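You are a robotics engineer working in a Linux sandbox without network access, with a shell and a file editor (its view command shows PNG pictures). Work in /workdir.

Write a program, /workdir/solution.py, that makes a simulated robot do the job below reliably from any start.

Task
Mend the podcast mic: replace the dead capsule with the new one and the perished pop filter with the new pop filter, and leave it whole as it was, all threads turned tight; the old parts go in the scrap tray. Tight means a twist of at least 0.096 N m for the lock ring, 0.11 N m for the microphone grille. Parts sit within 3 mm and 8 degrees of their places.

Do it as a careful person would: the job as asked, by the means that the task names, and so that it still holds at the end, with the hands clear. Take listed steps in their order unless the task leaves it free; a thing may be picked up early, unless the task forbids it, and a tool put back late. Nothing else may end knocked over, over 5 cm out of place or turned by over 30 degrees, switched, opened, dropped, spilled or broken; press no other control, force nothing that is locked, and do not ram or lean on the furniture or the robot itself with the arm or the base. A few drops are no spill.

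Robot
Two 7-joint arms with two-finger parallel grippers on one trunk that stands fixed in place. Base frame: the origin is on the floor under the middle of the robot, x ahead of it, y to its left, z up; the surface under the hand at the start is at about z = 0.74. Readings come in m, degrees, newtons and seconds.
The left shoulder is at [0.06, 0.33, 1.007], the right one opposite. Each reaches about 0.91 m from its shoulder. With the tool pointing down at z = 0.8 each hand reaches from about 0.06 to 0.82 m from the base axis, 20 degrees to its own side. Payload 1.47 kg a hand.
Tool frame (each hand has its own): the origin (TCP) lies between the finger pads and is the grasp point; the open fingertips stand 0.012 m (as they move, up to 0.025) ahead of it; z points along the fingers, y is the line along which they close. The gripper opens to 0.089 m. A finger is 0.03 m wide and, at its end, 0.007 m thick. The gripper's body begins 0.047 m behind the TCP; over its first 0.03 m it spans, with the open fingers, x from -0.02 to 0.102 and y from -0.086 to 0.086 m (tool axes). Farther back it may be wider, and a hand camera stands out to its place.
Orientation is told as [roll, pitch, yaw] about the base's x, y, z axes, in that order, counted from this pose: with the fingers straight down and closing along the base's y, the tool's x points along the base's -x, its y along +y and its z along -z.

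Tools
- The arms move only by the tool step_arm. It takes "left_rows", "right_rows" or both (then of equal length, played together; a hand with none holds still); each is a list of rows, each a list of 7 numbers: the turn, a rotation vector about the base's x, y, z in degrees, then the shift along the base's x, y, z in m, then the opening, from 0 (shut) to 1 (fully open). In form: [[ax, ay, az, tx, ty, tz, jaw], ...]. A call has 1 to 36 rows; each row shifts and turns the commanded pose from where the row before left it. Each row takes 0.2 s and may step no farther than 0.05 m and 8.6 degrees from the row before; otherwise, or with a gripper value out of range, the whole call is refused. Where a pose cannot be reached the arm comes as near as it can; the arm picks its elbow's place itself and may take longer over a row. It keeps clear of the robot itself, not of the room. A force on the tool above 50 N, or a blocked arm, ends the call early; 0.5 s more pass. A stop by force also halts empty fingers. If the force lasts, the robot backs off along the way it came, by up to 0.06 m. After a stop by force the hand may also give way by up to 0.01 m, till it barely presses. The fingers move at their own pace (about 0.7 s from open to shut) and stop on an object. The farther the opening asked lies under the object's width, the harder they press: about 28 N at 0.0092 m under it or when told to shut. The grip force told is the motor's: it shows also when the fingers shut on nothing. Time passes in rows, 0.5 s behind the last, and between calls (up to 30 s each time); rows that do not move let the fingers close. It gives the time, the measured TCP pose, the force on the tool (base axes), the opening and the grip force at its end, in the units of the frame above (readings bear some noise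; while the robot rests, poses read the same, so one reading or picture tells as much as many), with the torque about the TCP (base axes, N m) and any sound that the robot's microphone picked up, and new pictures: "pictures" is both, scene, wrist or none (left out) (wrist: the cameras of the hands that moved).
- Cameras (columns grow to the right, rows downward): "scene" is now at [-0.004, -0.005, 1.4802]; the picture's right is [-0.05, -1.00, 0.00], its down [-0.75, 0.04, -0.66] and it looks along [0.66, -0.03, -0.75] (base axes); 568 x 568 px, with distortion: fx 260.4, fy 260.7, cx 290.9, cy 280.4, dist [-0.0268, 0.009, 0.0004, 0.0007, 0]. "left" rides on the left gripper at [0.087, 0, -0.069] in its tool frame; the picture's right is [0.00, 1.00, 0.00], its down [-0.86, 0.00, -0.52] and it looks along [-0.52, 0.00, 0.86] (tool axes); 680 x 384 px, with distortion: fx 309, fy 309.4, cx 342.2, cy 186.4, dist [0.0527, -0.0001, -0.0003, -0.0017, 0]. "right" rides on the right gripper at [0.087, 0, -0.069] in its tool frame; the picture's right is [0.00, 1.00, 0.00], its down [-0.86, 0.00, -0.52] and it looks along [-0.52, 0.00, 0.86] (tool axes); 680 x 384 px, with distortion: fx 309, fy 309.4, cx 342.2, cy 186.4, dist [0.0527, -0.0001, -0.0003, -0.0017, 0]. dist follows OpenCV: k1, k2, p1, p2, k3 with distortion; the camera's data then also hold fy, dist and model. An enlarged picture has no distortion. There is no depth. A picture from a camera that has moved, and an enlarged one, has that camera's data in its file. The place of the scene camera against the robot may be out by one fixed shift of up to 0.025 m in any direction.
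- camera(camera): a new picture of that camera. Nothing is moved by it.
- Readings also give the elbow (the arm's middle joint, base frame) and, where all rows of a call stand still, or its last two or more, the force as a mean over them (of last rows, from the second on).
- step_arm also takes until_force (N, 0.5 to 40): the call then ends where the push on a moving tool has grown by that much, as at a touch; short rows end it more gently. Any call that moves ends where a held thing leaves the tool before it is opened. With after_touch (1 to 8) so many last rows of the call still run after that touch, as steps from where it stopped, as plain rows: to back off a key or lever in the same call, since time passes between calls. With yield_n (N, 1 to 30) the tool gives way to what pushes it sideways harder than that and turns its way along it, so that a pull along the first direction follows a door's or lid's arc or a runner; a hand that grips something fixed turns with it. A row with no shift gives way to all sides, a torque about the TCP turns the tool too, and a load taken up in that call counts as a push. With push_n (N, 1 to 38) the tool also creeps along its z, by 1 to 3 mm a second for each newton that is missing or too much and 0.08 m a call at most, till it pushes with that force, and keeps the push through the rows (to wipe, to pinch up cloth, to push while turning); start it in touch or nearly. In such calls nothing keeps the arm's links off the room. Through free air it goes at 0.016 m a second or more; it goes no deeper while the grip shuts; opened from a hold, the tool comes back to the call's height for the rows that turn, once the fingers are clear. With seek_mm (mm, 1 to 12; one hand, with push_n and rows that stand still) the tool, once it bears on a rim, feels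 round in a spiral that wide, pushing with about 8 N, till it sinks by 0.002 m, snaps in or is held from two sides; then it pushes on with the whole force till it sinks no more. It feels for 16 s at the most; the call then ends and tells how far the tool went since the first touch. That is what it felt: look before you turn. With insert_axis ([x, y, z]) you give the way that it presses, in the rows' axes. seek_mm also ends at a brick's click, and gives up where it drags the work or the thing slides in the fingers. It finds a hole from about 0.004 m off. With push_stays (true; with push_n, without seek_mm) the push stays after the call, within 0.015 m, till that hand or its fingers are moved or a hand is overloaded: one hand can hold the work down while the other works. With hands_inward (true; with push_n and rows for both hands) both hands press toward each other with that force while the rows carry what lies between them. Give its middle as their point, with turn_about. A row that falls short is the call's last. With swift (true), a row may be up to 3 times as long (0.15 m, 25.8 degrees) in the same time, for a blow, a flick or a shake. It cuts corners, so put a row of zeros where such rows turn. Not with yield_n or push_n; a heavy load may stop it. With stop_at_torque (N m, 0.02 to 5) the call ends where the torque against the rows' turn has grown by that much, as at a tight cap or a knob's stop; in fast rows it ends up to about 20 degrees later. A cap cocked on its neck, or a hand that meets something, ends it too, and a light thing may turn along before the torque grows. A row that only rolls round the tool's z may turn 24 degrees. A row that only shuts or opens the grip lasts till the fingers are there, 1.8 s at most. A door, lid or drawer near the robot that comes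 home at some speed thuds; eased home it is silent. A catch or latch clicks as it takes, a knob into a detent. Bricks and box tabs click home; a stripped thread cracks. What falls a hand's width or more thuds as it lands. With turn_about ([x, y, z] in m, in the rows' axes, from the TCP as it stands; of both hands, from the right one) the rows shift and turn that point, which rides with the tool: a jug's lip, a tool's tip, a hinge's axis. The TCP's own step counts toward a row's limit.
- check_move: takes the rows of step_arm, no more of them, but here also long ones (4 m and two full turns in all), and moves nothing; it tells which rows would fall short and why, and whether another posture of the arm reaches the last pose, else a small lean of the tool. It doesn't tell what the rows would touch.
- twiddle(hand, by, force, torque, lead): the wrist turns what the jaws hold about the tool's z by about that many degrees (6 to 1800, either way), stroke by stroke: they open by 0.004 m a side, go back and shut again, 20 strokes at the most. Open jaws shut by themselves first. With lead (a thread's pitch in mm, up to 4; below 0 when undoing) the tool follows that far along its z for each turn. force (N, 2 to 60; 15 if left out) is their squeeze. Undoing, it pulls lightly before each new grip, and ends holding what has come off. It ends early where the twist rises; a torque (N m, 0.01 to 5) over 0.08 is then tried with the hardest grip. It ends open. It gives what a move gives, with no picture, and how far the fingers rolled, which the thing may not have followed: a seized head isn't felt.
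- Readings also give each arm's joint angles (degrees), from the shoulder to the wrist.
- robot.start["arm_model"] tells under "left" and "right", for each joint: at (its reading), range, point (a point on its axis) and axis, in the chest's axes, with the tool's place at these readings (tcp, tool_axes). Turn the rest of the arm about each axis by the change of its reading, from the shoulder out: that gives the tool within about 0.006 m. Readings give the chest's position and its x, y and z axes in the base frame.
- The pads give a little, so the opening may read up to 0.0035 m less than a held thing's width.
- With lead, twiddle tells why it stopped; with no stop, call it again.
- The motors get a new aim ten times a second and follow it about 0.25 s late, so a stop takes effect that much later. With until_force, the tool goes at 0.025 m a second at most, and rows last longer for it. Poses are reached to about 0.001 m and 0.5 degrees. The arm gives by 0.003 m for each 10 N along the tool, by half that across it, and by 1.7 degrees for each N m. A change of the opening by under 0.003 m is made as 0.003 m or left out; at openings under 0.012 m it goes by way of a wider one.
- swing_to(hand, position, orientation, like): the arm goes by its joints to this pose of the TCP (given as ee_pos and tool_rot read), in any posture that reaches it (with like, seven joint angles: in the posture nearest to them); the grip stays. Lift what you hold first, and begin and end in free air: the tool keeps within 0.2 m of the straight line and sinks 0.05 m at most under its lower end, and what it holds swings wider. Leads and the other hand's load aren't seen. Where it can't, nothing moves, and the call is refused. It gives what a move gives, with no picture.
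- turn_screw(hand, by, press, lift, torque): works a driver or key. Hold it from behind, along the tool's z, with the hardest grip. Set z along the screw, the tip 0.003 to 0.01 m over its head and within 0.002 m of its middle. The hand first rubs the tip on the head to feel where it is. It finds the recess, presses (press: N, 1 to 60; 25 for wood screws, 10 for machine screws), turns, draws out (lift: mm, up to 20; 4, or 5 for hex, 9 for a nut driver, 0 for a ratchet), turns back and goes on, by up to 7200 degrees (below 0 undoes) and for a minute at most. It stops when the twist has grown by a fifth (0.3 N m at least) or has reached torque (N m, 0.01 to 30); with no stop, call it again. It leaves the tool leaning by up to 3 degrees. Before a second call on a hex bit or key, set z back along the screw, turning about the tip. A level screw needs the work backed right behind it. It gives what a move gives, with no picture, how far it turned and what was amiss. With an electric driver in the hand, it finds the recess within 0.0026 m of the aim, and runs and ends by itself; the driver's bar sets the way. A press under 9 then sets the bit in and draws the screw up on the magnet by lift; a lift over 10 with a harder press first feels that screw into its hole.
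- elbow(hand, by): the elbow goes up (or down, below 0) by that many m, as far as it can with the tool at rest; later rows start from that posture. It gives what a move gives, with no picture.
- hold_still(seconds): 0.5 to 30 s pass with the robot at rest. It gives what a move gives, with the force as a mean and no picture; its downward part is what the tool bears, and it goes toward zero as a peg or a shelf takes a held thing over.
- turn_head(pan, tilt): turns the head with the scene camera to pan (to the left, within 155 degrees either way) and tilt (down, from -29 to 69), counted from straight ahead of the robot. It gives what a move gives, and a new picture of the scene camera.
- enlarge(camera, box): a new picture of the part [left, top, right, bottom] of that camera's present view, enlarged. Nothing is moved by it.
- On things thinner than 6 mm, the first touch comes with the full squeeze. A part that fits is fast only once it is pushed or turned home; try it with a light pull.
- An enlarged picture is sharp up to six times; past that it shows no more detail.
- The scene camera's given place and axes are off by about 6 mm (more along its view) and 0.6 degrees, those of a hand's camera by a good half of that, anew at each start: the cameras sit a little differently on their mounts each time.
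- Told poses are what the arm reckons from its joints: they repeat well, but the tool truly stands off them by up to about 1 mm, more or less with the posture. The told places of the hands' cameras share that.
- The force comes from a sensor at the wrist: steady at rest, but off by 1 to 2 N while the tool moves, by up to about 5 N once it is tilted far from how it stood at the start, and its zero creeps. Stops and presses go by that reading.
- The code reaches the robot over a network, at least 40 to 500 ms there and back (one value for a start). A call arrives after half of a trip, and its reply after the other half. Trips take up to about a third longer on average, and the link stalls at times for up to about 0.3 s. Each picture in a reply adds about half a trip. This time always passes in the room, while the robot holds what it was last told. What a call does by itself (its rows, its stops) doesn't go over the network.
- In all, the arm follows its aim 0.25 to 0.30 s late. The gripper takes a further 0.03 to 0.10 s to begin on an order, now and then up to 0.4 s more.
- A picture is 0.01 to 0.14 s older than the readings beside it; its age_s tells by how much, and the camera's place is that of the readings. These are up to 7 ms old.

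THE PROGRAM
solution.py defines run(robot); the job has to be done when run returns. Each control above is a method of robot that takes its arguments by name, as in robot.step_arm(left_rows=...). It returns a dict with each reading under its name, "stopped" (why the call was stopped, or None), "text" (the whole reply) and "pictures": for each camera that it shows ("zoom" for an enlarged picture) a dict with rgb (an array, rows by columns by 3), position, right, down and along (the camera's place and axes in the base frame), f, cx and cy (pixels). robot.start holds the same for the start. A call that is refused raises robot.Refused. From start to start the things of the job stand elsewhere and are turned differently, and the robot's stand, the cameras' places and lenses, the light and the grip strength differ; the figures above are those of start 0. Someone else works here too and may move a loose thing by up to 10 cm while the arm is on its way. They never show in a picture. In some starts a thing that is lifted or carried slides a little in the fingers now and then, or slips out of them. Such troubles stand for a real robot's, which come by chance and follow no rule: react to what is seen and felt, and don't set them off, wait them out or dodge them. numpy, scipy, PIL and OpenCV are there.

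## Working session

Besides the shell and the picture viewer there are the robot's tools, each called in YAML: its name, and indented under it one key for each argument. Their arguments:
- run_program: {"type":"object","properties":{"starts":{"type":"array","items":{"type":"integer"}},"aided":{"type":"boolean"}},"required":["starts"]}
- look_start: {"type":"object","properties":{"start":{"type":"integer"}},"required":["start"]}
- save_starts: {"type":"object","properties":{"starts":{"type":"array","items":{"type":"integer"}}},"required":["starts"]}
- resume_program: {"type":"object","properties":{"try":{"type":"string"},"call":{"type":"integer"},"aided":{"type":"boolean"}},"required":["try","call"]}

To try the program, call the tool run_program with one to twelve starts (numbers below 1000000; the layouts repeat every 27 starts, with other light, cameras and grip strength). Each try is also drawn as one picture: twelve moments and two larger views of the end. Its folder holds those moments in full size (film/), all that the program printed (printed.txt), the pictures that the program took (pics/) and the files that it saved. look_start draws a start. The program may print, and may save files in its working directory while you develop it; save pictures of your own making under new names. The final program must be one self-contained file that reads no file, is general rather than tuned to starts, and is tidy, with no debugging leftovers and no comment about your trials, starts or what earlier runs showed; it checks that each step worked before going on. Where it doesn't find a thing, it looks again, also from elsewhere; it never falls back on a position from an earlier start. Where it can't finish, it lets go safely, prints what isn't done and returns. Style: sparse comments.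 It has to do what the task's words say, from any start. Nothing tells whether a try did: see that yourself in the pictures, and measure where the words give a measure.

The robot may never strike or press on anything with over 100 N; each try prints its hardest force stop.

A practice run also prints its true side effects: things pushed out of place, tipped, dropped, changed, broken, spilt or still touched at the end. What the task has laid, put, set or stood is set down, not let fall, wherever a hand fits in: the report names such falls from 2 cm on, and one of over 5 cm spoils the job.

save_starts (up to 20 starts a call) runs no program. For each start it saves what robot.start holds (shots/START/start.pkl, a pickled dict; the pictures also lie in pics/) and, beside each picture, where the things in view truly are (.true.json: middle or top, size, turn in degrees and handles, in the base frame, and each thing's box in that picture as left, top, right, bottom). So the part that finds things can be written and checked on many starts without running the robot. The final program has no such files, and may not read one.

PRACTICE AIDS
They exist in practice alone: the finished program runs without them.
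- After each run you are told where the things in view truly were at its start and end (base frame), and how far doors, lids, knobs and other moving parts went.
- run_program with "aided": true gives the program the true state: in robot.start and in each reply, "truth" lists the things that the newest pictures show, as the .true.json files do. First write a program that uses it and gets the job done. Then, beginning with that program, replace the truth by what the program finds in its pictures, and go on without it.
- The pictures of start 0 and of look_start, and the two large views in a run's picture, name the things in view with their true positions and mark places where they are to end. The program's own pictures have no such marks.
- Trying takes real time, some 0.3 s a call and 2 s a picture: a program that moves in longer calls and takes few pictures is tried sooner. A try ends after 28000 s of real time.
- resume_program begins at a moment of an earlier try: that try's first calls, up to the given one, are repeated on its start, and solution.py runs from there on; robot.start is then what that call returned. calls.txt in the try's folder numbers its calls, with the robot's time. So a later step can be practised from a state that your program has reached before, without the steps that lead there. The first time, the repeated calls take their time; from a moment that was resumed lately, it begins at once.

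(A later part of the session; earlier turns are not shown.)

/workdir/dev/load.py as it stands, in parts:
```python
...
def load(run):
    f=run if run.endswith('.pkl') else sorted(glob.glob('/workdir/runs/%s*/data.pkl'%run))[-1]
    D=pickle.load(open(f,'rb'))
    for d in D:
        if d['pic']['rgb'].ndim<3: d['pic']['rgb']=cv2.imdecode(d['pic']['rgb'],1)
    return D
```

```bash
cd /workdir; cat dev/proto.py
```

```text
import pickle, os
class View:
    def __init__(s,p,hand): s.p=p
    def project(s,X):
        P=s.p; d=np.array(X)-P['position']; z=d@P['along']
        return P['cx']+P['f']*(d@P['right'])/z, P['cy']+P['f']*(d@P['down'])/z, P['f']/z
PART={ # name: truth name, width, height, seat, TCP over bottom, squeeze
 'foam':('foam windshield',0.057,0.057,0.846,0.047,0.051),
 'grille':('microphone grille',0.047,0.067,0.826,0.049,0.039),
 'old filter':('perished pop filter',0.036,0.018,0.865,0.0275,0.029),
 'cap':('resonator cap',0.027,0.010,0.8665,0.0262,0.021),
 'lock':('lock ring',0.035,0.021,0.844,0.028,0.028),
 'damper':('damping ring',0.028,0.009,0.853,0.0265,0.022),
 'old capsule':('dead capsule',0.021,0.038,0.836,0.045,0.014),
 'new capsule':('new capsule',0.021,0.038,0.836,0.045,0.014),
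 'new filter':('new pop filter',0.036,0.018,0.865,0.029,0.0345)}
class Spy:
    def __init__(s,robot): s.r=robot; s.start=robot.start; s.truth={}; s.up(robot.start); s.data=[]; s.Refused=robot.Refused
    def up(s,r):
        t=r.get('truth')
        if t:
            s.now={x['name']:x for x in (t['things'] if isinstance(t,dict) else t)}; s.truth.update(s.now)
        s.t=r.get('t',getattr(s,'t',0))
        extra=[k for k in r if k not in s.start and 'joints allow' not in k and 'mean' not in k]
        if extra: print('   extra',s.t,{k:r[k] for k in extra})
        return r
    def __getattr__(s,n): return lambda **k: s.up(getattr(s.r,n)(**k))
def run(robot):
    R=Spy(robot); H={s:Hand(R,s) for s in SHOULDER}
    def keep(tag,h,pic): R.data.append(dict(tag=tag,pic=pic,truth=dict(R.now),all=dict(R.truth),side=h.side,pos=h.position,rot=h.read('tool_rot'),gap=h.gap))
    def shot(tag,h,X=None,half=0.04):
        v=h.picture(); keep(tag,h,v.p)
        if X is not None:
            u,w,k=v.project(X); k*=half
            r=R.enlarge(camera=h.side,box=[int(max(0,u-k*1.77)),int(max(0,w-k)),int(min(680,u+k*1.77)),int(min(384,w+k))]); keep(tag+' zoom',h,r['pictures']['zoom'])
    def C(n): return np.array(R.truth[n]['centre'])
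    def rest(h): h.opening=0.089; h.go(at(h.aim,max(h.aim[2],0.95)),[0.36,h.sign*0.40,1.02],yaw=h.sign*15,lean=0)
    def inhand(tag,h,n,pic=True):
        t,w,ht,seat,over,sq=PART[n]
        shot(tag+' '+n,h,h.position+h.axes[:,2]*(over-ht/2) if pic else None,0.045)
        if t in R.now:
            d=(C(t)-h.position)@h.axes; print('H',R.t,tag,n,'off',np.round((d-[0,0,over-ht/2])*1000,1),'tilt',R.truth[t]['tilt'],'gap',h.gap,h.read('gripper_force'),'z %.3f'%h.position[2])
            if norm(d)>0.05: raise Trouble('lost '+n+str(R.truth[t]))
        else: print('H',R.t,tag,n,'unseen',h.gap)
    def find(h,n):
        t,w,ht,seat,over,sq=PART[n]
        for k in range(3):
            p=C(t); lean=0
            while h.spare_reach(at(p,0.85),h.yaw_at(p),lean)<0: lean+=5
            q=at(p,0.94); 
            while h.spare_reach(q,h.yaw_at(p),lean)<0: q=q-0.01*heading(h.azimuth(p))
            h.opening=w+0.02; h.go(at(h.aim,0.94) if h.spare_reach(at(h.aim,0.94),h.yaw,h.lean)>0 else h.aim,q,at(p,0.85),yaw=h.yaw_at(p),lean=lean)
            shot('find '+n,h,C(t),max(0.035,ht*0.8))
            if norm(C(t)-p)<0.004: return C(t)
            print('MOVED',R.t,n,p,C(t),R.truth[t]['tilt'])
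    def pick(h,n,cross=False,light=False):
        t,w,ht,seat,over,sq=PART[n]; p=find(h,n); z=p[2]-ht/2+over
        if cross: 
            h.go(yaw=h.yaw+h.sign*90); shot('find90 '+n,h,p,max(0.035,ht*0.8))
        tool=at(p,z)-(0.02*np.sin(np.radians(h.lean)))*heading(h.yaw)
        h.go(tool+UP*0.015); 
        if h.lower(z,5): print('BUMP',n)
        if cross:
            h.jaws(sq); x=h.position; c=h.axes[:,1]; h.jaws(w+0.016); h.go(h.aim+((x-h.aim)@c)*c,yaw=h.yaw-h.sign*90)
        if light: h.jaws(sq); h.jaws(0.041); sq=0.0347
        h.jaws(sq); inhand('gripped',h,n)
        if light: h.go(h.aim+UP*0.015,step=0.004); h.jaws(0.029)
    def setdown(h,n,xy,z0=TABLE,lean=None):
        t,w,ht,seat,over,sq=PART[n]
        top=max(h.aim[2],0.83+over)
        if norm(h.aim[:2]-m)>0.05 and h.aim[2]<top: h.go(at(h.aim,top)); inhand('lifted',h,n,False)
        h.go(at(xy,top),yaw=h.yaw_at(at(xy,0)),lean=lean); inhand('carried',h,n,False)
        h.go(at(xy,z0+over+0.018)); h.lower(z0+over-0.006,3); print('  set',n,'%.1f'%((h.position[2]-z0-over)*1000)); h.jaws(w+0.016); h.go(at(h.aim,0.85)); shot('parked '+n,h)
    def strip(h,n):
        nonlocal m
        t,w,ht,seat,over,sq=PART[n]; h.opening=w+0.018
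        h.go(at(h.aim,0.945),at(m,0.945),yaw=h.yaw_at(m)); shot('mic '+n,h,at(m,0.85),0.05)
        if norm(C('podcast mic')[:2]-m)>0.0015: print('MIC MOVED',m,C('podcast mic')); m=C('podcast mic')[:2]; h.go(at(m,0.945))
        h.go(at(m,seat+over),step=0.015)
        if n in('grille','lock'):
            pitch=0.001 if n=='grille' else 0.00125
            a,b=sorted([h.yaw_at(m,0),h.yaw_at(m,305)])
            for k in range(6):
                h.opening=w+0.01; h.go(at(m,h.aim[2]),yaw=a,turn=24); h.jaws(sq,1); c=h.axes[:,1]
                print('  grip off %.1f'%(((h.position-at(m,0))@c)*1000),h.read('ft_force'),h.read('joint angles')[6])
                h.move(at(m,h.aim[2]+pitch*305/360),yaw=b,turn=24)
                if k>=3:
                    z=h.aim[2]
                    if not h.move(at(m,z+0.006),step=0.003,until_force=5): break
                    print('  still on')
                h.jaws(w+0.01)
        else: h.jaws(sq)
        inhand('gripped',h,n)
        clear={'foam':0.9,'grille':0.89,'old filter':0.882,'cap':0.882,'lock':0.882,'damper':0.882,'old capsule':0.858}[n]
        h.move(at(m,clear+over+0.005),step=0.008); inhand('pulled',h,n)
    def mount(h,n):
        t,w,ht,seat,over,sq=PART[n]
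        clear={'foam':0.9,'grille':0.89,'new filter':0.884,'cap':0.882,'lock':0.882,'damper':0.882,'new capsule':0.858}[n]
        h.go(at(h.aim,clear+over+0.012)); inhand('lifted',h,n,False)
        h.go(at(m,clear+over+0.012),yaw=h.yaw_at(m),settle=1); inhand('above',h,n)
        start=seat+(0.0037 if n=='lock' else 0.003 if n=='grille' else 0)
        hang=h.position[2]-(C(t)[2]-ht/2)
        for k in range(4):
            h.lower(start+hang-0.002,10 if n=='foam' else 6,m); high=h.position[2]-hang-start
            print('  mount',n,'high %.1f'%(high*1000),np.round((h.position[:2]-m)*1000,1))
            if high<0.002: break
            h.play([h.row()]*2,push_n=5,seek_mm=2); h.aim=h.position; print('  seek',h.reply['stopped'])
        if n in('grille','lock'):
            pitch=0.001 if n=='grille' else 0.00125
            a,b=sorted([h.yaw_at(m,0),h.yaw_at(m,305)]); done=0
            for k in range(8):
                if h.yaw-a>30:
                    d=h.yaw-a if done>=980 else min(h.yaw-a,1000-done); y=h.yaw
                    st=h.move(at(m,h.aim[2]-pitch*d/360),yaw=h.yaw-d,turn=24 if done<980 else 8,**({} if done<980 else dict(stop_at_torque=0.13))); done+=y-h.yaw
                    if st: break
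                if h.yaw-a<=30: h.jaws(w+0.01); h.go(at(m,h.aim[2]),yaw=b,turn=24); h.jaws(sq)
            if h.yaw-a<45: h.jaws(w+0.01); h.go(yaw=h.yaw+90,turn=24); h.jaws(sq)
            T=[]
            for k in range(12):
                h.move(yaw=h.yaw-3,settle=1); T.append(h.read('moment')[2])
                if T[-1]>0.25: break
            print('  tight',n,done,T)
        h.jaws(w+0.018); h.go(at(m,0.945)); shot('mounted '+n,h,at(m,0.86),0.05); print('  now',n,R.truth[t]['centre'],R.truth[t]['tilt'])
    try:
        for s in H.values(): 
            for p in ([0.40,s.sign*0.14,1.03],[0.40,s.sign*0.36,1.03]): s.go(p,yaw=0); shot('survey',s)
        r=R.camera(camera='scene'); keep('scene',s,r['pictures']['scene'])
        m=C('podcast mic')[:2]
        W=max(H.values(),key=lambda h:h.spare_reach(at(m,0.95))); L,Rt=H['left'],H['right']; print('hand',W.side,m,W.spare_reach(at(m,0.95)))
        for turn in (0,90,180):
            W.go(at(m,0.955),yaw=W.yaw_at(m,turn),settle=1); shot('calib',W,at(m,0.79),0.1)
        spots=[]; obst=[(m,0.14),(C('scrap tray')[:2],0.14),(C('new capsule')[:2],0.1),(C('new pop filter')[:2],0.1)]
        B=R.truth['spares board']; 
        def offboard(p):
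            d=at(p,0)-B['centre']; return max(abs(d@heading(B['yaw']))-0.16,abs(d@heading(B['yaw']+90))-0.085)>0.045
        G=[np.array([x,y]) for x in np.arange(0.38,0.66,0.01) for y in np.arange(-0.3,0.3,0.01)]
        def spot(hands):
            c=[p for p in G if offboard(p) and all(norm(p-o)>r for o,r in obst) and all(h.spare_reach(at(p,0.94))>0 for h in hands)]
            p=min(c,key=lambda p:norm(p-m)); obst.append((p,0.088)); return p
        S={n:spot([W,L,Rt] if n in('cap','relay') else [W]) for n in('cap','relay','foam','grille','lock','damper')}; print(S)
        def scrap(n,k,held=False):
            if not held: pick(L,n,light=n=='old filter')
            T=R.truth['scrap tray']; p=np.array(T['centre'])+k*0.03*heading(T['yaw'])
            setdown(L,n,p[:2],0.744)
        for n in('foam','grille'): strip(W,n); setdown(W,n,S[n])
        strip(W,'old filter'); setdown(W,'old filter',S['cap'])
        for n in('lock','damper'): strip(W,n); setdown(W,n,S[n])
        strip(W,'old capsule')
        if W is L: scrap('old capsule',1,True)
        else: setdown(W,'old capsule',S['relay']); rest(W); scrap('old capsule',1)
        scrap('old filter',-1)
        if W is not L: rest(L)
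        def fetch(n):
            if W.spare_reach(at(C(PART[n][0]),0.94))<0:
                if W is L: rest(L)
                pick(Rt,n); setdown(Rt,n,S['relay'])
                if W is L: rest(Rt)
        for n in('new capsule','damper','lock','cap','new filter','grille','foam'):
            if n.startswith('new'): fetch(n)
            pick(W,n,cross=True); mount(W,n)
        rest(W); print('DONE')
    except Exception as e:
        import traceback; traceback.print_exc(); print('FAILED',R.t,repr(e))
        for h in H.values(): shot('end',h)
    pickle.dump(R.data,open('data.pkl','wb'))
```

```bash
cd /workdir; cat dev/off.py; cat dev/load.py; cat dev/dsheet.py; cat solution.py | sed -n '/^class Hand/,$p' | sed -n '/def zoom/,/debug layer/p' | tail -n +11; ls runs; python3 -c "
import json
d=json.load(open('shots/0/pics/000_scene.true.json')) if __import__('os').path.exists('shots/0/pics/000_scene.true.json') else None
print(json.dumps(d)[:3000])
"; ls shots/0 shots/0/pics
```

```text
"""offline helpers"""
import sys,os,json,glob; sys.path.insert(0,'/workdir/dev')
from load import load
from PIL import Image
for f in ('p1_base','p2_vision','shapes'):
    if os.path.exists(f'/workdir/dev/{f}.py'): exec(compile(open(f'/workdir/dev/{f}.py').read(),f,'exec'))
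np.set_printoptions(precision=2,suppress=True,linewidth=170)
CAMERA=np.array([0.087,0,-0.069]); CAMERA_AXES=np.array([[0.0,1.0,0.0],[-0.855,0.0,-0.5186],[-0.5186,0.0,0.855]])
def view(d,c=None):
    c=d.get('correction',np.zeros(6)) if c is None else c
    r=d['rot']; return View(d['pic'],d['pos'],tool_axes(r[2],-r[1],r[0]),d['gap'],d.get('mount',(CAMERA,CAMERA_AXES.T)),c)
def draw(v,bodies,others=(),gain=1.6,up=1,crop=None,text=''):
    im=np.clip(v.rgb*gain,0,255).astype(np.uint8)
    if up!=1: im=cv2.resize(im,None,fx=up,fy=up,interpolation=cv2.INTER_CUBIC)
    for b in bodies:
        P,N=v.edges(b,[o for o in list(bodies)+list(others) if o is not b])
        for u in v.project(P): cv2.circle(im,tuple(((u+.5)*up*8-4).round().astype(int)),8,(255,0,255),-1,cv2.LINE_AA,3)
    if crop is not None:
        c=(v.project(bodies[0].middle)*up).astype(int); h=int(crop*v.scale(bodies[0].middle)*up)
        im=cv2.resize(cv2.getRectSubPix(im,(2*h,2*h),(float(c[0]),float(c[1]))),(440,440),interpolation=cv2.INTER_AREA)
    cv2.putText(im,text,(3,14),0,0.45,(255,255,0),1)
    return im
def sheet(ims,cols=3,name='a',w=None):
    if w: ims=[cv2.resize(i,(w,int(i.shape[0]*w/i.shape[1])),interpolation=cv2.INTER_AREA) for i in ims]
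    h=max(i.shape[0] for i in ims); w=max(i.shape[1] for i in ims)
    W=np.zeros((h*((len(ims)+cols-1)//cols),w*min(cols,len(ims)),3),np.uint8)
    for k,i in enumerate(ims): W[h*(k//cols):h*(k//cols)+i.shape[0],w*(k%cols):w*(k%cols)+i.shape[1]]=i
    Image.fromarray(W).save(f'/workdir/pics/{name}.png')
XY=np.eye(3)[:2]
def rough(views,m):
    A=[];b=[]
    for v in views:
        v.correct(np.zeros(6)); f=v.search(Body(FOAM,at(m,0.846)),np.eye(3),0.02); f,q=v.fit(f,np.eye(3))
        A.append(np.hstack([np.eye(3)[:,:2],-v.tool])); b.append(f.foot-UP*0.846)
    p=np.linalg.lstsq(np.vstack(A),np.concatenate(b),rcond=None)[0]
    return p[:2],np.r_[p[2:],0,0,0]
def stats(v,b,others=()):
    P,N,T,W=v.match(b,others,0.0015); e=v.misfit(P,N,T)*1000
    L=(P-b.foot)@b.axes; out=np.sign(((v.project(P+0.001*(L*[1,1,0]/np.hypot(L[:,0],L[:,1])[:,None])@b.axes.T)-v.project(P))*N).sum(1))
    eye=(v.eye-b.foot)@b.axes; ang=np.abs(wrapped(np.degrees(np.arctan2(L[:,1],L[:,0])-np.arctan2(eye[1],eye[0]))))
    return np.c_[np.hypot(L[:,0],L[:,1])*1000,L[:,2]*1000,ang,-e*out,W]
def table(S,shape):
    S=np.vstack(S); used=np.zeros(len(S),bool)
    for r,z in shape.corners*1000:
        k=(abs(S[:,0]-r)<0.02)&(abs(S[:,1]-z)<0.02); used|=k
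        if k.any(): print('  r%.1f z%.1f'%(r,z),' '.join('%3d:%5.2f(%d w%.1f)'%(a,np.median(S[j,3]),j.sum(),S[j,4].mean()) for a in range(0,180,30) for j in [k&(S[:,2]>=a)&(S[:,2]<a+30.01)] if j.any()))
    k=~used
    if k.any(): print('  sides',' '.join('z%d:%5.2f(%d w%.1f)'%(a,np.median(S[j,3]),j.sum(),S[j,4].mean()) for a in range(0,70,8) for j in [k&(S[:,1]>=a)&(S[:,1]<a+8)] if j.any()))
import pickle,glob,cv2,numpy as np
def load(run):
    f=run if run.endswith('.pkl') else sorted(glob.glob('/workdir/runs/%s*/data.pkl'%run))[-1]
    D=pickle.load(open(f,'rb'))
    for d in D:
        if d['pic']['rgb'].ndim<3: d['pic']['rgb']=cv2.imdecode(d['pic']['rgb'],1)
    return D
import sys,pickle,re
from PIL import Image,ImageDraw
from load import load
D=load(sys.argv[1]); pat=sys.argv[2]
cols=int(sys.argv[3]) if len(sys.argv)>3 else 3; w=int(sys.argv[4]) if len(sys.argv)>4 else 520
S=[(i,d) for i,d in enumerate(D) if re.search(pat,d['tag'])]
ims=[Image.fromarray(d['pic']['rgb']) for i,d in S]
ims=[i.resize((w,int(i.height*w/i.width))) for i in ims]
h=max(i.height for i in ims)
W=Image.new('RGB',(w*min(cols,len(ims)),h*((len(ims)+cols-1)//cols)))
for k,(im,(i,d)) in enumerate(zip(ims,S)):
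    ImageDraw.Draw(im).text((4,4),'%d %s'%(i,d['tag']),fill=(255,255,0)); W.paste(im,(w*(k%cols),h*(k//cols)))
W.save('/workdir/pics/a.png'); print(len(S),W.size)


def run(robot):
    T=robot.truth; m=np.array(T['podcast mic']['centre'][:2])
    h=max((Hand(robot,s) for s in SHOULDER),key=lambda h:h.spare_reach(at(m,0.95)))
    o=Hand(robot,'left' if h.side=='right' else 'right'); o.go([0.36,o.sign*0.4,1.03])
    h.opening=0.075; h.go(at(m,0.955),yaw=h.yaw_at(m,20),settle=1)
    def state():
        h.look(); f=T['foam windshield']; k=T['podcast mic']; return 'foam z%.3f t%d mic %s y%d t%d'%(f['centre'][2],f['tilt'],k['centre'],k['yaw'],k['tilt'])
    for z,sq in ((0.885,0.052),(0.885,0.050),(0.885,0.048),(0.885,0.044),(0.905,0.048),(0.905,0.04)):
        h.go(at(m,z),settle=1); f0=h.read('ft_force')[2]; h.jaws(sq); F=[]; g=(h.gap,float(h.read('gripper_force')))
        for k in range(4):
            h.move(at(m,z+0.002*(k+1)),settle=1); F.append(round(float(h.read('ft_force')[2]-f0),1))
        print(z,sq,g,F,h.gap,h.read('gripper_force'),state())
        h.move(at(m,z),step=0.003); h.jaws(0.075); print('      ',state())


# ---- debug layer ----
002_start2
003_start4
004_start4
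005_start4
006_start4
007_start4
008_start4
009_start4
010_start4
011_start4
012_start4
013_start4
014_start4
015_start4
016_start4
017_start4
018_start4
019_start4
020_start4
021_start4
022_start1
022_start5
022_start7
023_start1
023_start7
024_start1
024_start7
025_start4
026_start4
027_start7
028_start1
028_start5
{"time_s": 0.0, "things": [{"name": "podcast mic", "centre": [0.661, -0.014, 0.795], "size": [0.132, 0.132, 0.11], "yaw": -71.0, "tilt": 0, "foot_top_z": [0.74, 0.85], "box": [270, 260, 304, 289]}, {"name": "new capsule", "centre": [0.551, -0.198, 0.765], "size": [0.028, 0.028, 0.038], "yaw": 117.0, "tilt": 0, "foot_top_z": [0.746, 0.784], "box": [337, 286, 345, 297]}, {"name": "new pop filter", "centre": [0.596, -0.252, 0.755], "size": [0.036, 0.036, 0.018], "yaw": 33.0, "tilt": 0, "foot_top_z": [0.746, 0.764], "box": [347, 278, 358, 289]}, {"name": "foam windshield", "centre": [0.661, -0.014, 0.875], "size": [0.058, 0.056, 0.057], "yaw": -71.0, "tilt": 0, "foot_top_z": [0.846, 0.903], "box": [277, 240, 295, 261]}, {"name": "microphone grille", "centre": [0.661, -0.014, 0.86], "size": [0.047, 0.047, 0.067], "yaw": -71.0, "tilt": 0, "foot_top_z": [0.826, 0.893], "box": [280, 259, 293, 264]}, {"name": "scrap", "top": [0.673, 0.18, 0.744], "size": [0.144, 0.114], "yaw": -112.0}, {"name": "scrap tray", "centre": [0.673, 0.18, 0.752], "size": [0.15, 0.12, 0.025], "yaw": -112.0, "tilt": 0, "foot_top_z": [0.74, 0.765], "box": [211, 261, 260, 290]}]}
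shots/0:
pics
start.pkl

shots/0/pics:
000_left.json
000_left.png
000_left.true.json
000_right.json
000_right.png
000_right.true.json
000_scene.json
000_scene.png
000_scene.true.json
```

View /workdir/start0/pics/000_scene.png

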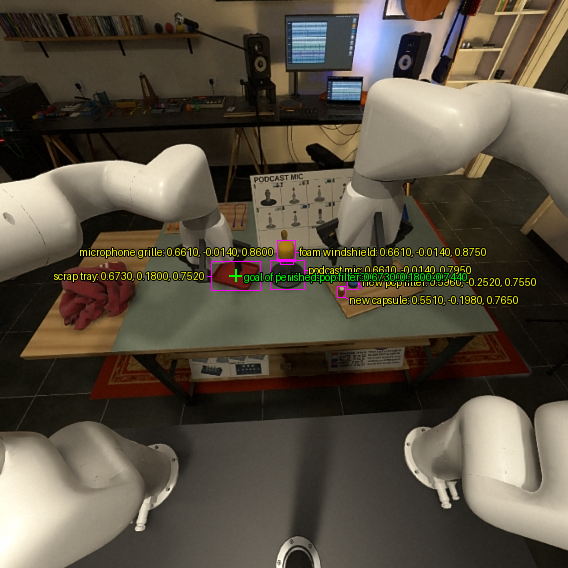

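```bash
cd /workdir/dev; python3 dsheet.py 022_start7 'survey' 2 600; cp ../pics/a.png ../pics/b.png; python3 - <<'E'
from load import load
D=load('022_start7')
print([(i,d['tag']) for i,d in enumerate(D)][:200])
E
grep -v '^ ' ../runs/022_start7/printed.txt | head -120
```

```text
4 (1200, 676)
[(0, 'survey'), (1, 'survey'), (2, 'survey'), (3, 'survey'), (4, 'scene'), (5, 'calib'), (6, 'calib zoom'), (7, 'calib'), (8, 'calib zoom'), (9, 'calib'), (10, 'calib zoom'), (11, 'mic foam'), (12, 'mic foam zoom'), (13, 'gripped foam'), (14, 'gripped foam zoom'), (15, 'pulled foam'), (16, 'pulled foam zoom'), (17, 'carried foam'), (18, 'parked foam'), (19, 'mic grille'), (20, 'mic grille zoom'), (21, 'gripped grille'), (22, 'gripped grille zoom'), (23, 'pulled grille'), (24, 'pulled grille zoom'), (25, 'carried grille'), (26, 'parked grille'), (27, 'mic old filter'), (28, 'mic old filter zoom'), (29, 'gripped old filter'), (30, 'gripped old filter zoom'), (31, 'pulled old filter'), (32, 'pulled old filter zoom'), (33, 'carried old filter'), (34, 'parked old filter'), (35, 'mic lock'), (36, 'mic lock zoom'), (37, 'gripped lock'), (38, 'gripped lock zoom'), (39, 'pulled lock'), (40, 'pulled lock zoom'), (41, 'carried lock'), (42, 'parked lock'), (43, 'mic damper'), (44, 'mic damper zoom'), (45, 'gripped damper'), (46, 'gripped damper zoom'), (47, 'pulled damper'), (48, 'pulled damper zoom'), (49, 'end'), (50, 'end')]
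hand right [ 0.55  -0.037] 0.11086299313495829
{'cap': array([ 0.41, -0.04]), 'relay': array([0.44, 0.05]), 'foam': array([ 0.48, -0.16]), 'grille': array([ 0.65, -0.14]), 'lock': array([ 0.39, -0.13]), 'damper': array([0.44, 0.14])}
H 25.2 gripped foam off [ 0.6  0.5 -0. ] tilt 0 gap 0.0544 8.1 z 0.893
H 29.1 pulled foam off [-1.7  0.1 14.1] tilt 1 gap 0.0516 1.8 z 0.952
H 32.4 carried foam off [-6.1  1.9 17.2] tilt 15 gap 0.0516 1.8 z 0.952
H 88.7 gripped grille off [ 0.4 -0.2  2. ] tilt 0 gap 0.0448 14.5 z 0.887
H 91.8 pulled grille off [0.3 0.3 2.4] tilt 0 gap 0.0448 14.6 z 0.945
H 94.3 carried grille off [ 1.  -0.4  1.9] tilt 0 gap 0.0448 14.8 z 0.945
MIC MOVED [ 0.55  -0.037] [ 0.55  -0.04   0.795]
H 108.4 gripped old filter off [-0.1 -0.2 -0.6] tilt 0 gap 0.0336 11.0 z 0.893
H 110.6 pulled old filter off [ 0.6  0.2 -0. ] tilt 0 gap 0.0336 10.7 z 0.914
H 112.9 carried old filter off [1.  0.  0.2] tilt 0 gap 0.0336 11.1 z 0.915
H 164.9 gripped lock off [-0.2 -0.   0.8] tilt 0 gap 0.0344 16.3 z 0.883
H 167.4 pulled lock off [-0.4 -0.4  1. ] tilt 0 gap 0.0344 16.9 z 0.915
H 170.1 carried lock off [-0.1 -0.1  1.1] tilt 0 gap 0.0344 16.4 z 0.916
H 186.0 gripped damper off [0.9 0.3 0.1] tilt 0 gap 0.0276 17.3 z 0.879
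H 188.5 pulled damper off [ 0.2  0.5 -0.2] tilt 0 gap 0.0276 16.2 z 0.913
Traceback (most recent call last):
<run_path>.Trouble: the right hand did not get to [0.44  0.14  0.913]
FAILED 192.6 Trouble('the right hand did not get to [0.44  0.14  0.913]')
```

View /workdir/pics/b.png

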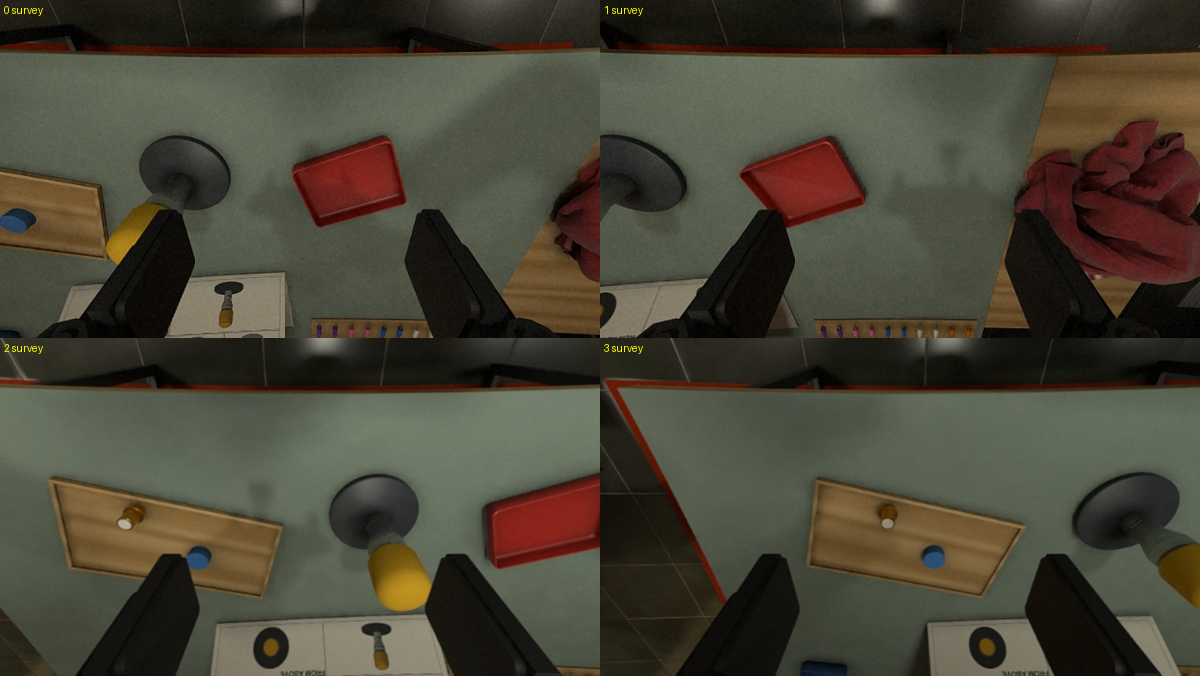

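```bash
cd /workdir; for r in 022_start1 022_start5; do echo == $r; grep -E '^ |hand|FAIL|DONE|MOVED|BUMP' runs/$r/printed.txt | grep -v -E 'File|extra' | cut -c1-150 | head -70; done; python3 - <<'E'
import json,glob
names=set()
for s in range(20):
    T={}
    for f in glob.glob(f'/workdir/shots/{s}/pics/*.true.json'):
        for t in json.load(open(f))['things']: T[t['name']]=t
    names|=set(T)
print(names)
E
```

```text
== 022_start1
hand left [0.619 0.098] 0.07869596020441727
    for n in('foam','grille'): strip(W,n); setdown(W,n,S[n])
                               ~~~~~^^^^^
    h.move(at(m,clear+over+0.005),step=0.008); inhand('pulled',h,n)
                                               ~~~~~~^^^^^^^^^^^^^^
    if norm(d)>0.05: raise Trouble('lost '+n+str(R.truth[t]))
                     ^^^^^^^^^^^^^^^^^^^^^^^^^^^^^^^^^^^^^^^^
FAILED 31.3 Trouble("lost foam{'name': 'foam windshield', 'centre': [0.618, 0.096, 0.875], 'size': [0.058, 0.056, 0.057], 'yaw': -47.0, 'tilt': 0, 'fo
== 022_start5
hand left [0.494 0.044] 0.15827414149588165
  set foam 14.8
  grip off -0.7 [1.8 1.6 0.1] -175.3
  grip off 2.2 [1.9 1.9 0. ] -174.9
  grip off -2.5 [-0.3  2.4  0.7] -175.0
  grip off 0.8 [ 0.1 -0.1 -0.1] -174.9
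    for n in('foam','grille'): strip(W,n); setdown(W,n,S[n])
                                           ~~~~~~~^^^^^^^^^^
    h.go(at(xy,top),yaw=h.yaw_at(at(xy,0)),lean=lean); inhand('carried',h,n,False)
    ~~~~^^^^^^^^^^^^^^^^^^^^^^^^^^^^^^^^^^^^^^^^^^^^^
    stopped = self.move(*points, **how)
    stopped = self.play(rows + [self.row()] * settle, **options)
    self.reply = self.robot.step_arm(**{f"{self.side}_rows": part}, **options)
                 ~~~~~~~~~~~~~~~~~~~^^^^^^^^^^^^^^^^^^^^^^^^^^^^^^^^^^^^^^^^^^
    def __getattr__(s,n): return lambda **k: s.up(getattr(s.r,n)(**k))
                                                  ~~~~~~~~~~~~~~^^^^^
    return self._answer()
           ~~~~~~~~~~~~^^
FAILED 96.4 Refused('row 1 steps farther than a row can; nothing moved')
{'podcast mic', 'new capsule', 'scrap', 'spares board', 'scrap tray', 'foam windshield', 'microphone grille', 'new pop filter', 'microphone leaflet'}
```

```bash
cd /workdir; python3 - <<'E'
import json,glob,numpy as np
for s in range(20):
    T={}
    for f in glob.glob(f'/workdir/shots/{s}/pics/*.true.json'):
        for t in json.load(open(f))['things']: T[t['name']]=t
    m=np.array(T['podcast mic']['centre'][:2]); L=T.get('microphone leaflet')
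    g=lambda n: T[n]['centre'] if n in T else None
    print(s,m,'leaf',L and (L['centre'],L['size'],L['yaw'],L['tilt']),'cap',g('new capsule'),'fil',g('new pop filter'),'tray',g('scrap tray')[:2])
E
grep -v '^ *File' runs/021_start4/printed.txt | cut -c1-170 | head -90
```

```text
0 [ 0.661 -0.014] leaf None cap [0.551, -0.198, 0.765] fil [0.596, -0.252, 0.755] tray [0.673, 0.18]
1 [0.619 0.098] leaf None cap [0.586, -0.088, 0.765] fil [0.535, -0.211, 0.755] tray [0.531, 0.336]
2 [0.642 0.101] leaf None cap [0.646, -0.104, 0.765] fil [0.726, -0.131, 0.755] tray [0.637, 0.364]
3 [0.612 0.037] leaf ([0.844, -0.093, 0.873], [0.42, 0.193, 0.265], -96.0, 0) cap [0.493, -0.273, 0.765] fil [0.557, -0.251, 0.755] tray [0.478, 0.249]
4 [0.617 0.027] leaf None cap [0.57, -0.252, 0.765] fil [0.658, -0.184, 0.755] tray [0.613, 0.298]
5 [0.494 0.044] leaf ([0.836, -0.091, 0.873], [0.42, 0.193, 0.265], -86.0, 0) cap [0.498, -0.336, 0.765] fil [0.562, -0.25, 0.755] tray [0.521, 0.276]
6 [0.637 0.098] leaf None cap [0.755, -0.024, 0.759] fil [0.77, -0.167, 0.755] tray [0.666, 0.359]
7 [ 0.55  -0.037] leaf None cap [0.541, -0.384, 0.765] fil [0.63, -0.312, 0.755] tray [0.563, 0.213]
grip       t=644.2 r p=[0.6168, 0.0266, 0.8714] r=[-0.3, 0.2, 24.8] F=[0.0, -0.3, -0.5] M=[0.04, 0.0, -0.01] gap=0.0504 gf=0.0 stop=None
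           t=645.4 r p=[0.6164, 0.027, 0.9303] r=[-0.3, 0.2, 24.8] F=[-0.2, -0.3, -0.8] M=[0.04, -0.03, -0.02] gap=0.0504 gf=0.0 stop=None
           t=649.2 r p=[0.4519, 0.0205, 0.9296] r=[-0.1, -0.2, -89.9] F=[-0.1, -0.3, -0.7] M=[0.04, -0.01, 0.0] gap=0.0504 gf=0.0 stop=None
grip       t=655.7 r p=[0.4511, 0.0211, 0.7662] r=[0.4, -0.1, -90.2] F=[-0.2, -0.2, -0.5] M=[0.04, -0.02, -0.01] gap=0.0265 gf=16.7 stop=None
grip       t=657.6 r p=[0.4511, 0.0211, 0.7662] r=[0.4, -0.1, -90.2] F=[-0.1, 0.0, -0.4] M=[0.0, -0.01, -0.01] gap=0.0487 gf=0.1 stop=None
           t=659.6 r p=[0.4513, 0.0212, 0.7661] r=[0.2, -0.3, -0.1] F=[0.0, -0.2, -0.4] M=[0.03, -0.01, 0.0] gap=0.0487 gf=0.1 stop=None
grip       t=665.1 r p=[0.4516, 0.0203, 0.7661] r=[0.2, 0.0, 0.0] F=[-0.2, -0.3, -0.2] M=[0.04, -0.03, 0.0] gap=0.0265 gf=16.9 stop=None
picked     t=667.2 r p=[0.4509, 0.0212, 0.9296] r=[0.2, 0.1, -0.1] F=[-0.1, 0.0, -0.6] M=[0.01, -0.01, -0.01] gap=0.0265 gf=16.9 stop=None
off -0.0005000000000000004
           t=669.2 r p=[0.617, 0.0269, 0.9306] r=[0.2, 0.0, 0.0] F=[-0.4, 0.1, -0.2] M=[0.02, -0.03, -0.02] gap=0.0265 gf=16.2 stop=None
T cap (0, 0) start [ 0.1 -0.3] end [-0.7 -0.2] high 0.9 [-1.1, -0.5, 3.0] [-0.01, 0.02, -0.01] 675.6 None
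grip       t=677.4 r p=[0.6173, 0.0265, 0.89] r=[0.2, 0.1, 0.0] F=[-0.3, -0.3, -0.6] M=[0.04, -0.03, -0.01] gap=0.0447 gf=0.0 stop=None
T resonator cap [0.617, 0.027, 0.872] -45.0 0 [0.866, 0.877] [0.617, 0.027, 0.795] -50.0
           t=679.1 r p=[0.6165, 0.0274, 0.9303] r=[0.2, 0.1, 0.1] F=[-0.3, -0.2, -0.9] M=[0.04, -0.03, -0.01] gap=0.0447 gf=0.1 stop=None
           t=682.3 r p=[0.6587, -0.1847, 0.9299] r=[0.1, 0.4, -90.1] F=[-0.3, -0.2, -0.5] M=[0.04, -0.04, 0.0] gap=0.0487 gf=0.0 stop=None
grip       t=689.4 r p=[0.6576, -0.1838, 0.7753] r=[0.3, 0.0, -89.9] F=[-1.0, 0.0, 0.7] M=[0.03, -0.06, 0.0] gap=0.0349 gf=1.1 stop=stopped in row 3 (right hand): the hel
grip       t=691.0 r p=[0.6579, -0.1838, 0.7753] r=[0.2, 0.0, -89.9] F=[-0.6, 0.0, -0.7] M=[0.0, -0.08, 0.0] gap=0.0483 gf=0.0 stop=None
           t=692.8 r p=[0.6579, -0.183, 0.7754] r=[0.3, -0.2, 0.3] F=[-0.2, -0.1, -0.7] M=[0.02, -0.03, -0.01] gap=0.0483 gf=0.1 stop=None
grip       t=698.1 r p=[0.6579, -0.1842, 0.7714] r=[-0.2, -0.2, 0.0] F=[-0.3, -0.1, -0.2] M=[0.02, -0.06, 0.0] gap=0.0349 gf=0.8 stop=None
picked     t=700.1 r p=[0.6571, -0.1839, 0.9304] r=[-0.2, -0.1, 0.0] F=[-0.4, 0.0, -1.0] M=[0.0, -0.05, 0.0] gap=0.0353 gf=0.8 stop=None
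off -0.000300000000000078
           t=702.7 r p=[0.6175, 0.0274, 0.93] r=[-0.2, -0.1, -0.1] F=[-0.5, -0.1, -0.6] M=[0.02, -0.07, 0.0] gap=0.0349 gf=1.0 stop=None
T filter (0, 0) start [-0.   0.3] end [0.2 0.2] high -0.9 [-0.3, -0.2, 3.5] [-0.02, -0.02, 0.0] 709.3 None
grip       t=710.9 r p=[0.6171, 0.0268, 0.889] r=[-0.3, -0.1, -0.1] F=[-0.1, -0.4, -0.5] M=[0.06, -0.01, 0.0] gap=0.05 gf=0.1 stop=None
T new pop filter [0.617, 0.027, 0.874] 151.0 0 [0.865, 0.883] [0.617, 0.027, 0.795] -50.0
           t=712.7 r p=[0.617, 0.0264, 0.9455] r=[-0.3, -0.1, -0.1] F=[-0.2, -0.3, -0.5] M=[0.04, -0.03, 0.01] gap=0.05 gf=0.1 stop=None
           t=716.0 r p=[0.4517, -0.1799, 0.9451] r=[0.2, 0.2, -89.9] F=[-0.2, -0.2, -0.5] M=[0.03, -0.02, -0.01] gap=0.0619 gf=0.1 stop=None
grip       t=722.6 r p=[0.4522, -0.1797, 0.7894] r=[0.0, -0.4, -90.3] F=[-0.1, -0.3, -0.7] M=[0.03, -0.03, 0.0] gap=0.0447 gf=19.2 stop=None
grip       t=724.2 r p=[0.4522, -0.1797, 0.7894] r=[0.0, -0.4, -90.3] F=[-0.4, -0.3, -0.6] M=[0.05, -0.06, 0.0] gap=0.0619 gf=0.0 stop=None
           t=726.0 r p=[0.4515, -0.1795, 0.7895] r=[0.0, -0.4, 0.0] F=[-0.3, 0.0, -0.5] M=[0.0, -0.04, -0.01] gap=0.0619 gf=0.1 stop=None
grip       t=731.5 r p=[0.4524, -0.1794, 0.7902] r=[0.0, -0.3, 0.2] F=[-0.3, -0.2, -0.4] M=[0.05, -0.04, 0.0] gap=0.0447 gf=19.1 stop=None
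picked     t=733.7 r p=[0.451, -0.1794, 0.9452] r=[0.1, -0.2, 0.2] F=[-0.1, -0.2, -1.1] M=[0.03, -0.02, 0.0] gap=0.0447 gf=19.6 stop=None
off -0.00020000000000003348
           t=736.3 r p=[0.6175, 0.0268, 0.945] r=[-0.1, -0.3, 0.2] F=[0.0, -0.2, -1.0] M=[0.03, 0.0, 0.01] gap=0.0447 gf=19.2 stop=None
T grille (0, 0) start [0.3 0.7] end [-0.1  0. ] high 7.1 [-0.2, -0.3, 0.0] [0.0, -0.04, 0.01] 745.7 stopped in row 20 (r
T microphone grille [0.617, 0.027, 0.863] 45.0 0 [0.829, 0.896] [0.617, 0.027, 0.795] -50.0
turn       t=749.2 r p=[0.6169, 0.0269, 0.8857] r=[0.0, 0.1, 100.4] F=[0.0, -0.4, -0.9] M=[0.04, -0.02, 0.02] gap=0.0447 gf=16.5 stop=None
T microphone grille [0.617, 0.027, 0.862] 145.0 0 [0.829, 0.896] [0.617, 0.027, 0.795] -50.0
turn       t=760.0 r p=[0.6168, 0.0271, 0.8843] r=[0.1, -0.1, 99.7] F=[0.1, -0.3, -0.7] M=[0.05, -0.01, -0.02] gap=0.0447 gf=16.7 stop=None
T microphone grille [0.617, 0.027, 0.861] -155.0 0 [0.828, 0.895] [0.617, 0.027, 0.795] -50.0
turn       t=770.9 r p=[0.6167, 0.0273, 0.8832] r=[0.1, 0.0, 99.8] F=[-0.3, -0.4, -0.6] M=[0.06, -0.07, 0.02] gap=0.0447 gf=16.2 stop=None
T microphone grille [0.617, 0.027, 0.86] -95.0 0 [0.827, 0.894] [0.617, 0.027, 0.795] -50.0
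turn       t=783.5 r p=[0.6166, 0.0269, 0.8827] r=[0.2, -0.1, -174.3] F=[-0.1, 0.1, -0.8] M=[0.0, 0.0, -0.18] gap=0.0447 gf=16.9 stop=stopped in row 23 (right hand): the 
T microphone grille [0.617, 0.027, 0.86] 51.0 0 [0.826, 0.893] [0.617, 0.027, 0.795] -50.0
turn       t=791.1 r p=[0.6162, 0.0265, 0.8826] r=[0.2, 0.0, 34.0] F=[0.0, 0.4, -0.3] M=[-0.01, -0.05, -0.12] gap=0.0447 gf=15.1 stop=stopped in row 3 (right hand): the t
T microphone grille [0.617, 0.027, 0.86] 49.0 0 [0.826, 0.893] [0.617, 0.027, 0.795] -50.0
turn       t=796.7 r p=[0.6163, 0.0264, 0.8829] r=[0.1, 0.0, 39.5] F=[0.2, 0.8, -0.3] M=[0.01, -0.05, -0.13] gap=0.0447 gf=14.2 stop=stopped in row 2 (right hand): the to
T microphone grille [0.617, 0.027, 0.86] 55.0 0 [0.826, 0.893] [0.617, 0.027, 0.795] -50.0
turn       t=802.3 r p=[0.6163, 0.0264, 0.8828] r=[0.1, 0.0, 37.6] F=[-0.5, -0.1, -0.6] M=[0.03, -0.05, -0.14] gap=0.0447 gf=16.2 stop=stopped in row 2 (right hand): the 
T microphone grille [0.617, 0.027, 0.86] 52.0 0 [0.826, 0.893] [0.617, 0.027, 0.795] -50.0
T [0.1, 0.0, 37.4] [0.05, 0.02, 0.0] [-0.1, -0.5, -0.6]
T [0.1, 0.0, 34.6] [0.05, -0.03, 0.16] [-0.2, -0.2, -0.5]
T [0.2, 0.0, 31.5] [0.04, -0.01, 0.19] [-0.2, 0.1, -0.7]
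T [0.2, 0.0, 28.7] [0.04, -0.05, 0.36] [-0.1, -0.2, -0.6]
T [0.1, 0.1, 26.2] [-0.01, 0.02, 0.47] [-2.7, -1.9, 0.1]
T [0.2, 0.2, 23.2] [0.04, -0.01, 0.43] [-0.6, 0.4, -0.5]
T microphone grille [0.617, 0.027, 0.86] 44.0 0 [0.826, 0.893] [0.617, 0.027, 0.795] -50.0
           t=818.1 r p=[0.616, 0.0257, 0.9549] r=[0.2, 0.2, 0.2] F=[-0.1, -0.4, -0.9] M=[0.06, -0.01, 0.0] gap=0.0619 gf=0.0 stop=None
           t=821.4 r p=[0.452, -0.0809, 0.9555] r=[-0.3, -0.3, -90.2] F=[-0.4, -0.3, -0.6] M=[0.03, -0.06, 0.0] gap=0.076 gf=0.1 stop=None
grip       t=828.4 r p=[0.451, -0.0807, 0.7876] r=[0.1, 0.4, -90.0] F=[-0.5, -0.1, -0.1] M=[0.04, -0.08, 0.0] gap=0.0527 gf=1.0 stop=None
grip       t=830.0 r p=[0.451, -0.0808, 0.7876] r=[0.1, 0.4, -90.0] F=[-0.5, -0.1, -0.6] M=[0.01, -0.08, 0.0] gap=0.076 gf=0.0 stop=None
           t=831.9 r p=[0.4509, -0.0798, 0.7877] r=[0.2, 0.1, 0.1] F=[-0.6, 0.2, -0.5] M=[-0.03, -0.07, 0.0] gap=0.076 gf=0.0 stop=None
grip       t=837.6 r p=[0.4515, -0.0807, 0.7875] r=[-0.3, 0.1, -0.2] F=[-0.5, -0.3, -0.7] M=[0.05, -0.07, 0.0] gap=0.0527 gf=2.1 stop=None
picked     t=839.7 r p=[0.4511, -0.0818, 0.9548] r=[-0.1, -0.2, -0.3] F=[-0.4, -0.5, -0.9] M=[0.06, -0.07, 0.0] gap=0.0527 gf=1.2 stop=None
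off -0.0005000000000000004
           t=841.9 r p=[0.6167, 0.0268, 0.9549] r=[-0.3, 0.0, -0.2] F=[-0.3, -0.3, 0.0] M=[0.05, -0.06, -0.01] gap=0.0527 gf=1.2 stop=None
T foam (0, 0) start [-0.1 -0.1] end [-0.1 -0.1] high 10.8 [-0.2, -0.2, -0.4] [0.03, -0.03, 0.0] 850.6 stopped in row 16 (r
T foam windshield [0.617, 0.027, 0.875] -51.0 0 [0.847, 0.904] [0.617, 0.027, 0.795] -50.0
grip       t=852.7 r p=[0.6176, 0.0269, 0.9045] r=[0.2, 0.4, -0.2] F=[-0.2, -0.3, -0.2] M=[0.04, -0.02, 0.01] gap=0.0743 gf=0.0 stop=None
go         t=854.0 r p=[0.6169, 0.0265, 0.9449] r=[0.2, 0.4, -0.2] F=[-0.2, -0.2, -0.7] M=[0.04, -0.02, 0.0] gap=0.0743 gf=0.0 stop=None
grip       t=856.0 r p=[0.6169, 0.0265, 0.9448] r=[0.2, 0.4, -0.2] F=[-0.2, 0.0, -0.6] M=[0.01, -0.03, 0.0] gap=0.0 gf=22.7 stop=None
T press    t=859.8 r p=[0.6179, 0.0267, 0.926] r=[0.4, 0.1, -0.3] F=[0.2, -0.2, 0.1] M=[0.05, 0.0, 0.01] gap=0.0 gf=22.6 stop=stopped in row 13 (right hand): the force on
T foam windshield [0.617, 0.027, 0.874] -51.0 0 [0.846, 0.903] [0.617, 0.027, 0.795] -50.0
go         t=861.5 r p=[0.6159, 0.027, 0.9603] r=[0.4, 0.1, -0.2] F=[-0.1, -0.2, -0.7] M=[0.04, 0.0, 0.0] gap=0.0888 gf=0.1 stop=None
T foam windshield [0.617, 0.027, 0.875] -51.0 0 [0.846, 0.903] [0.617, 0.027, 0.795] -50.0Traceback (most recent call last):
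  File "<stdin>", line 8, in <module>
TypeError: 'NoneType' object is not subscriptable
```

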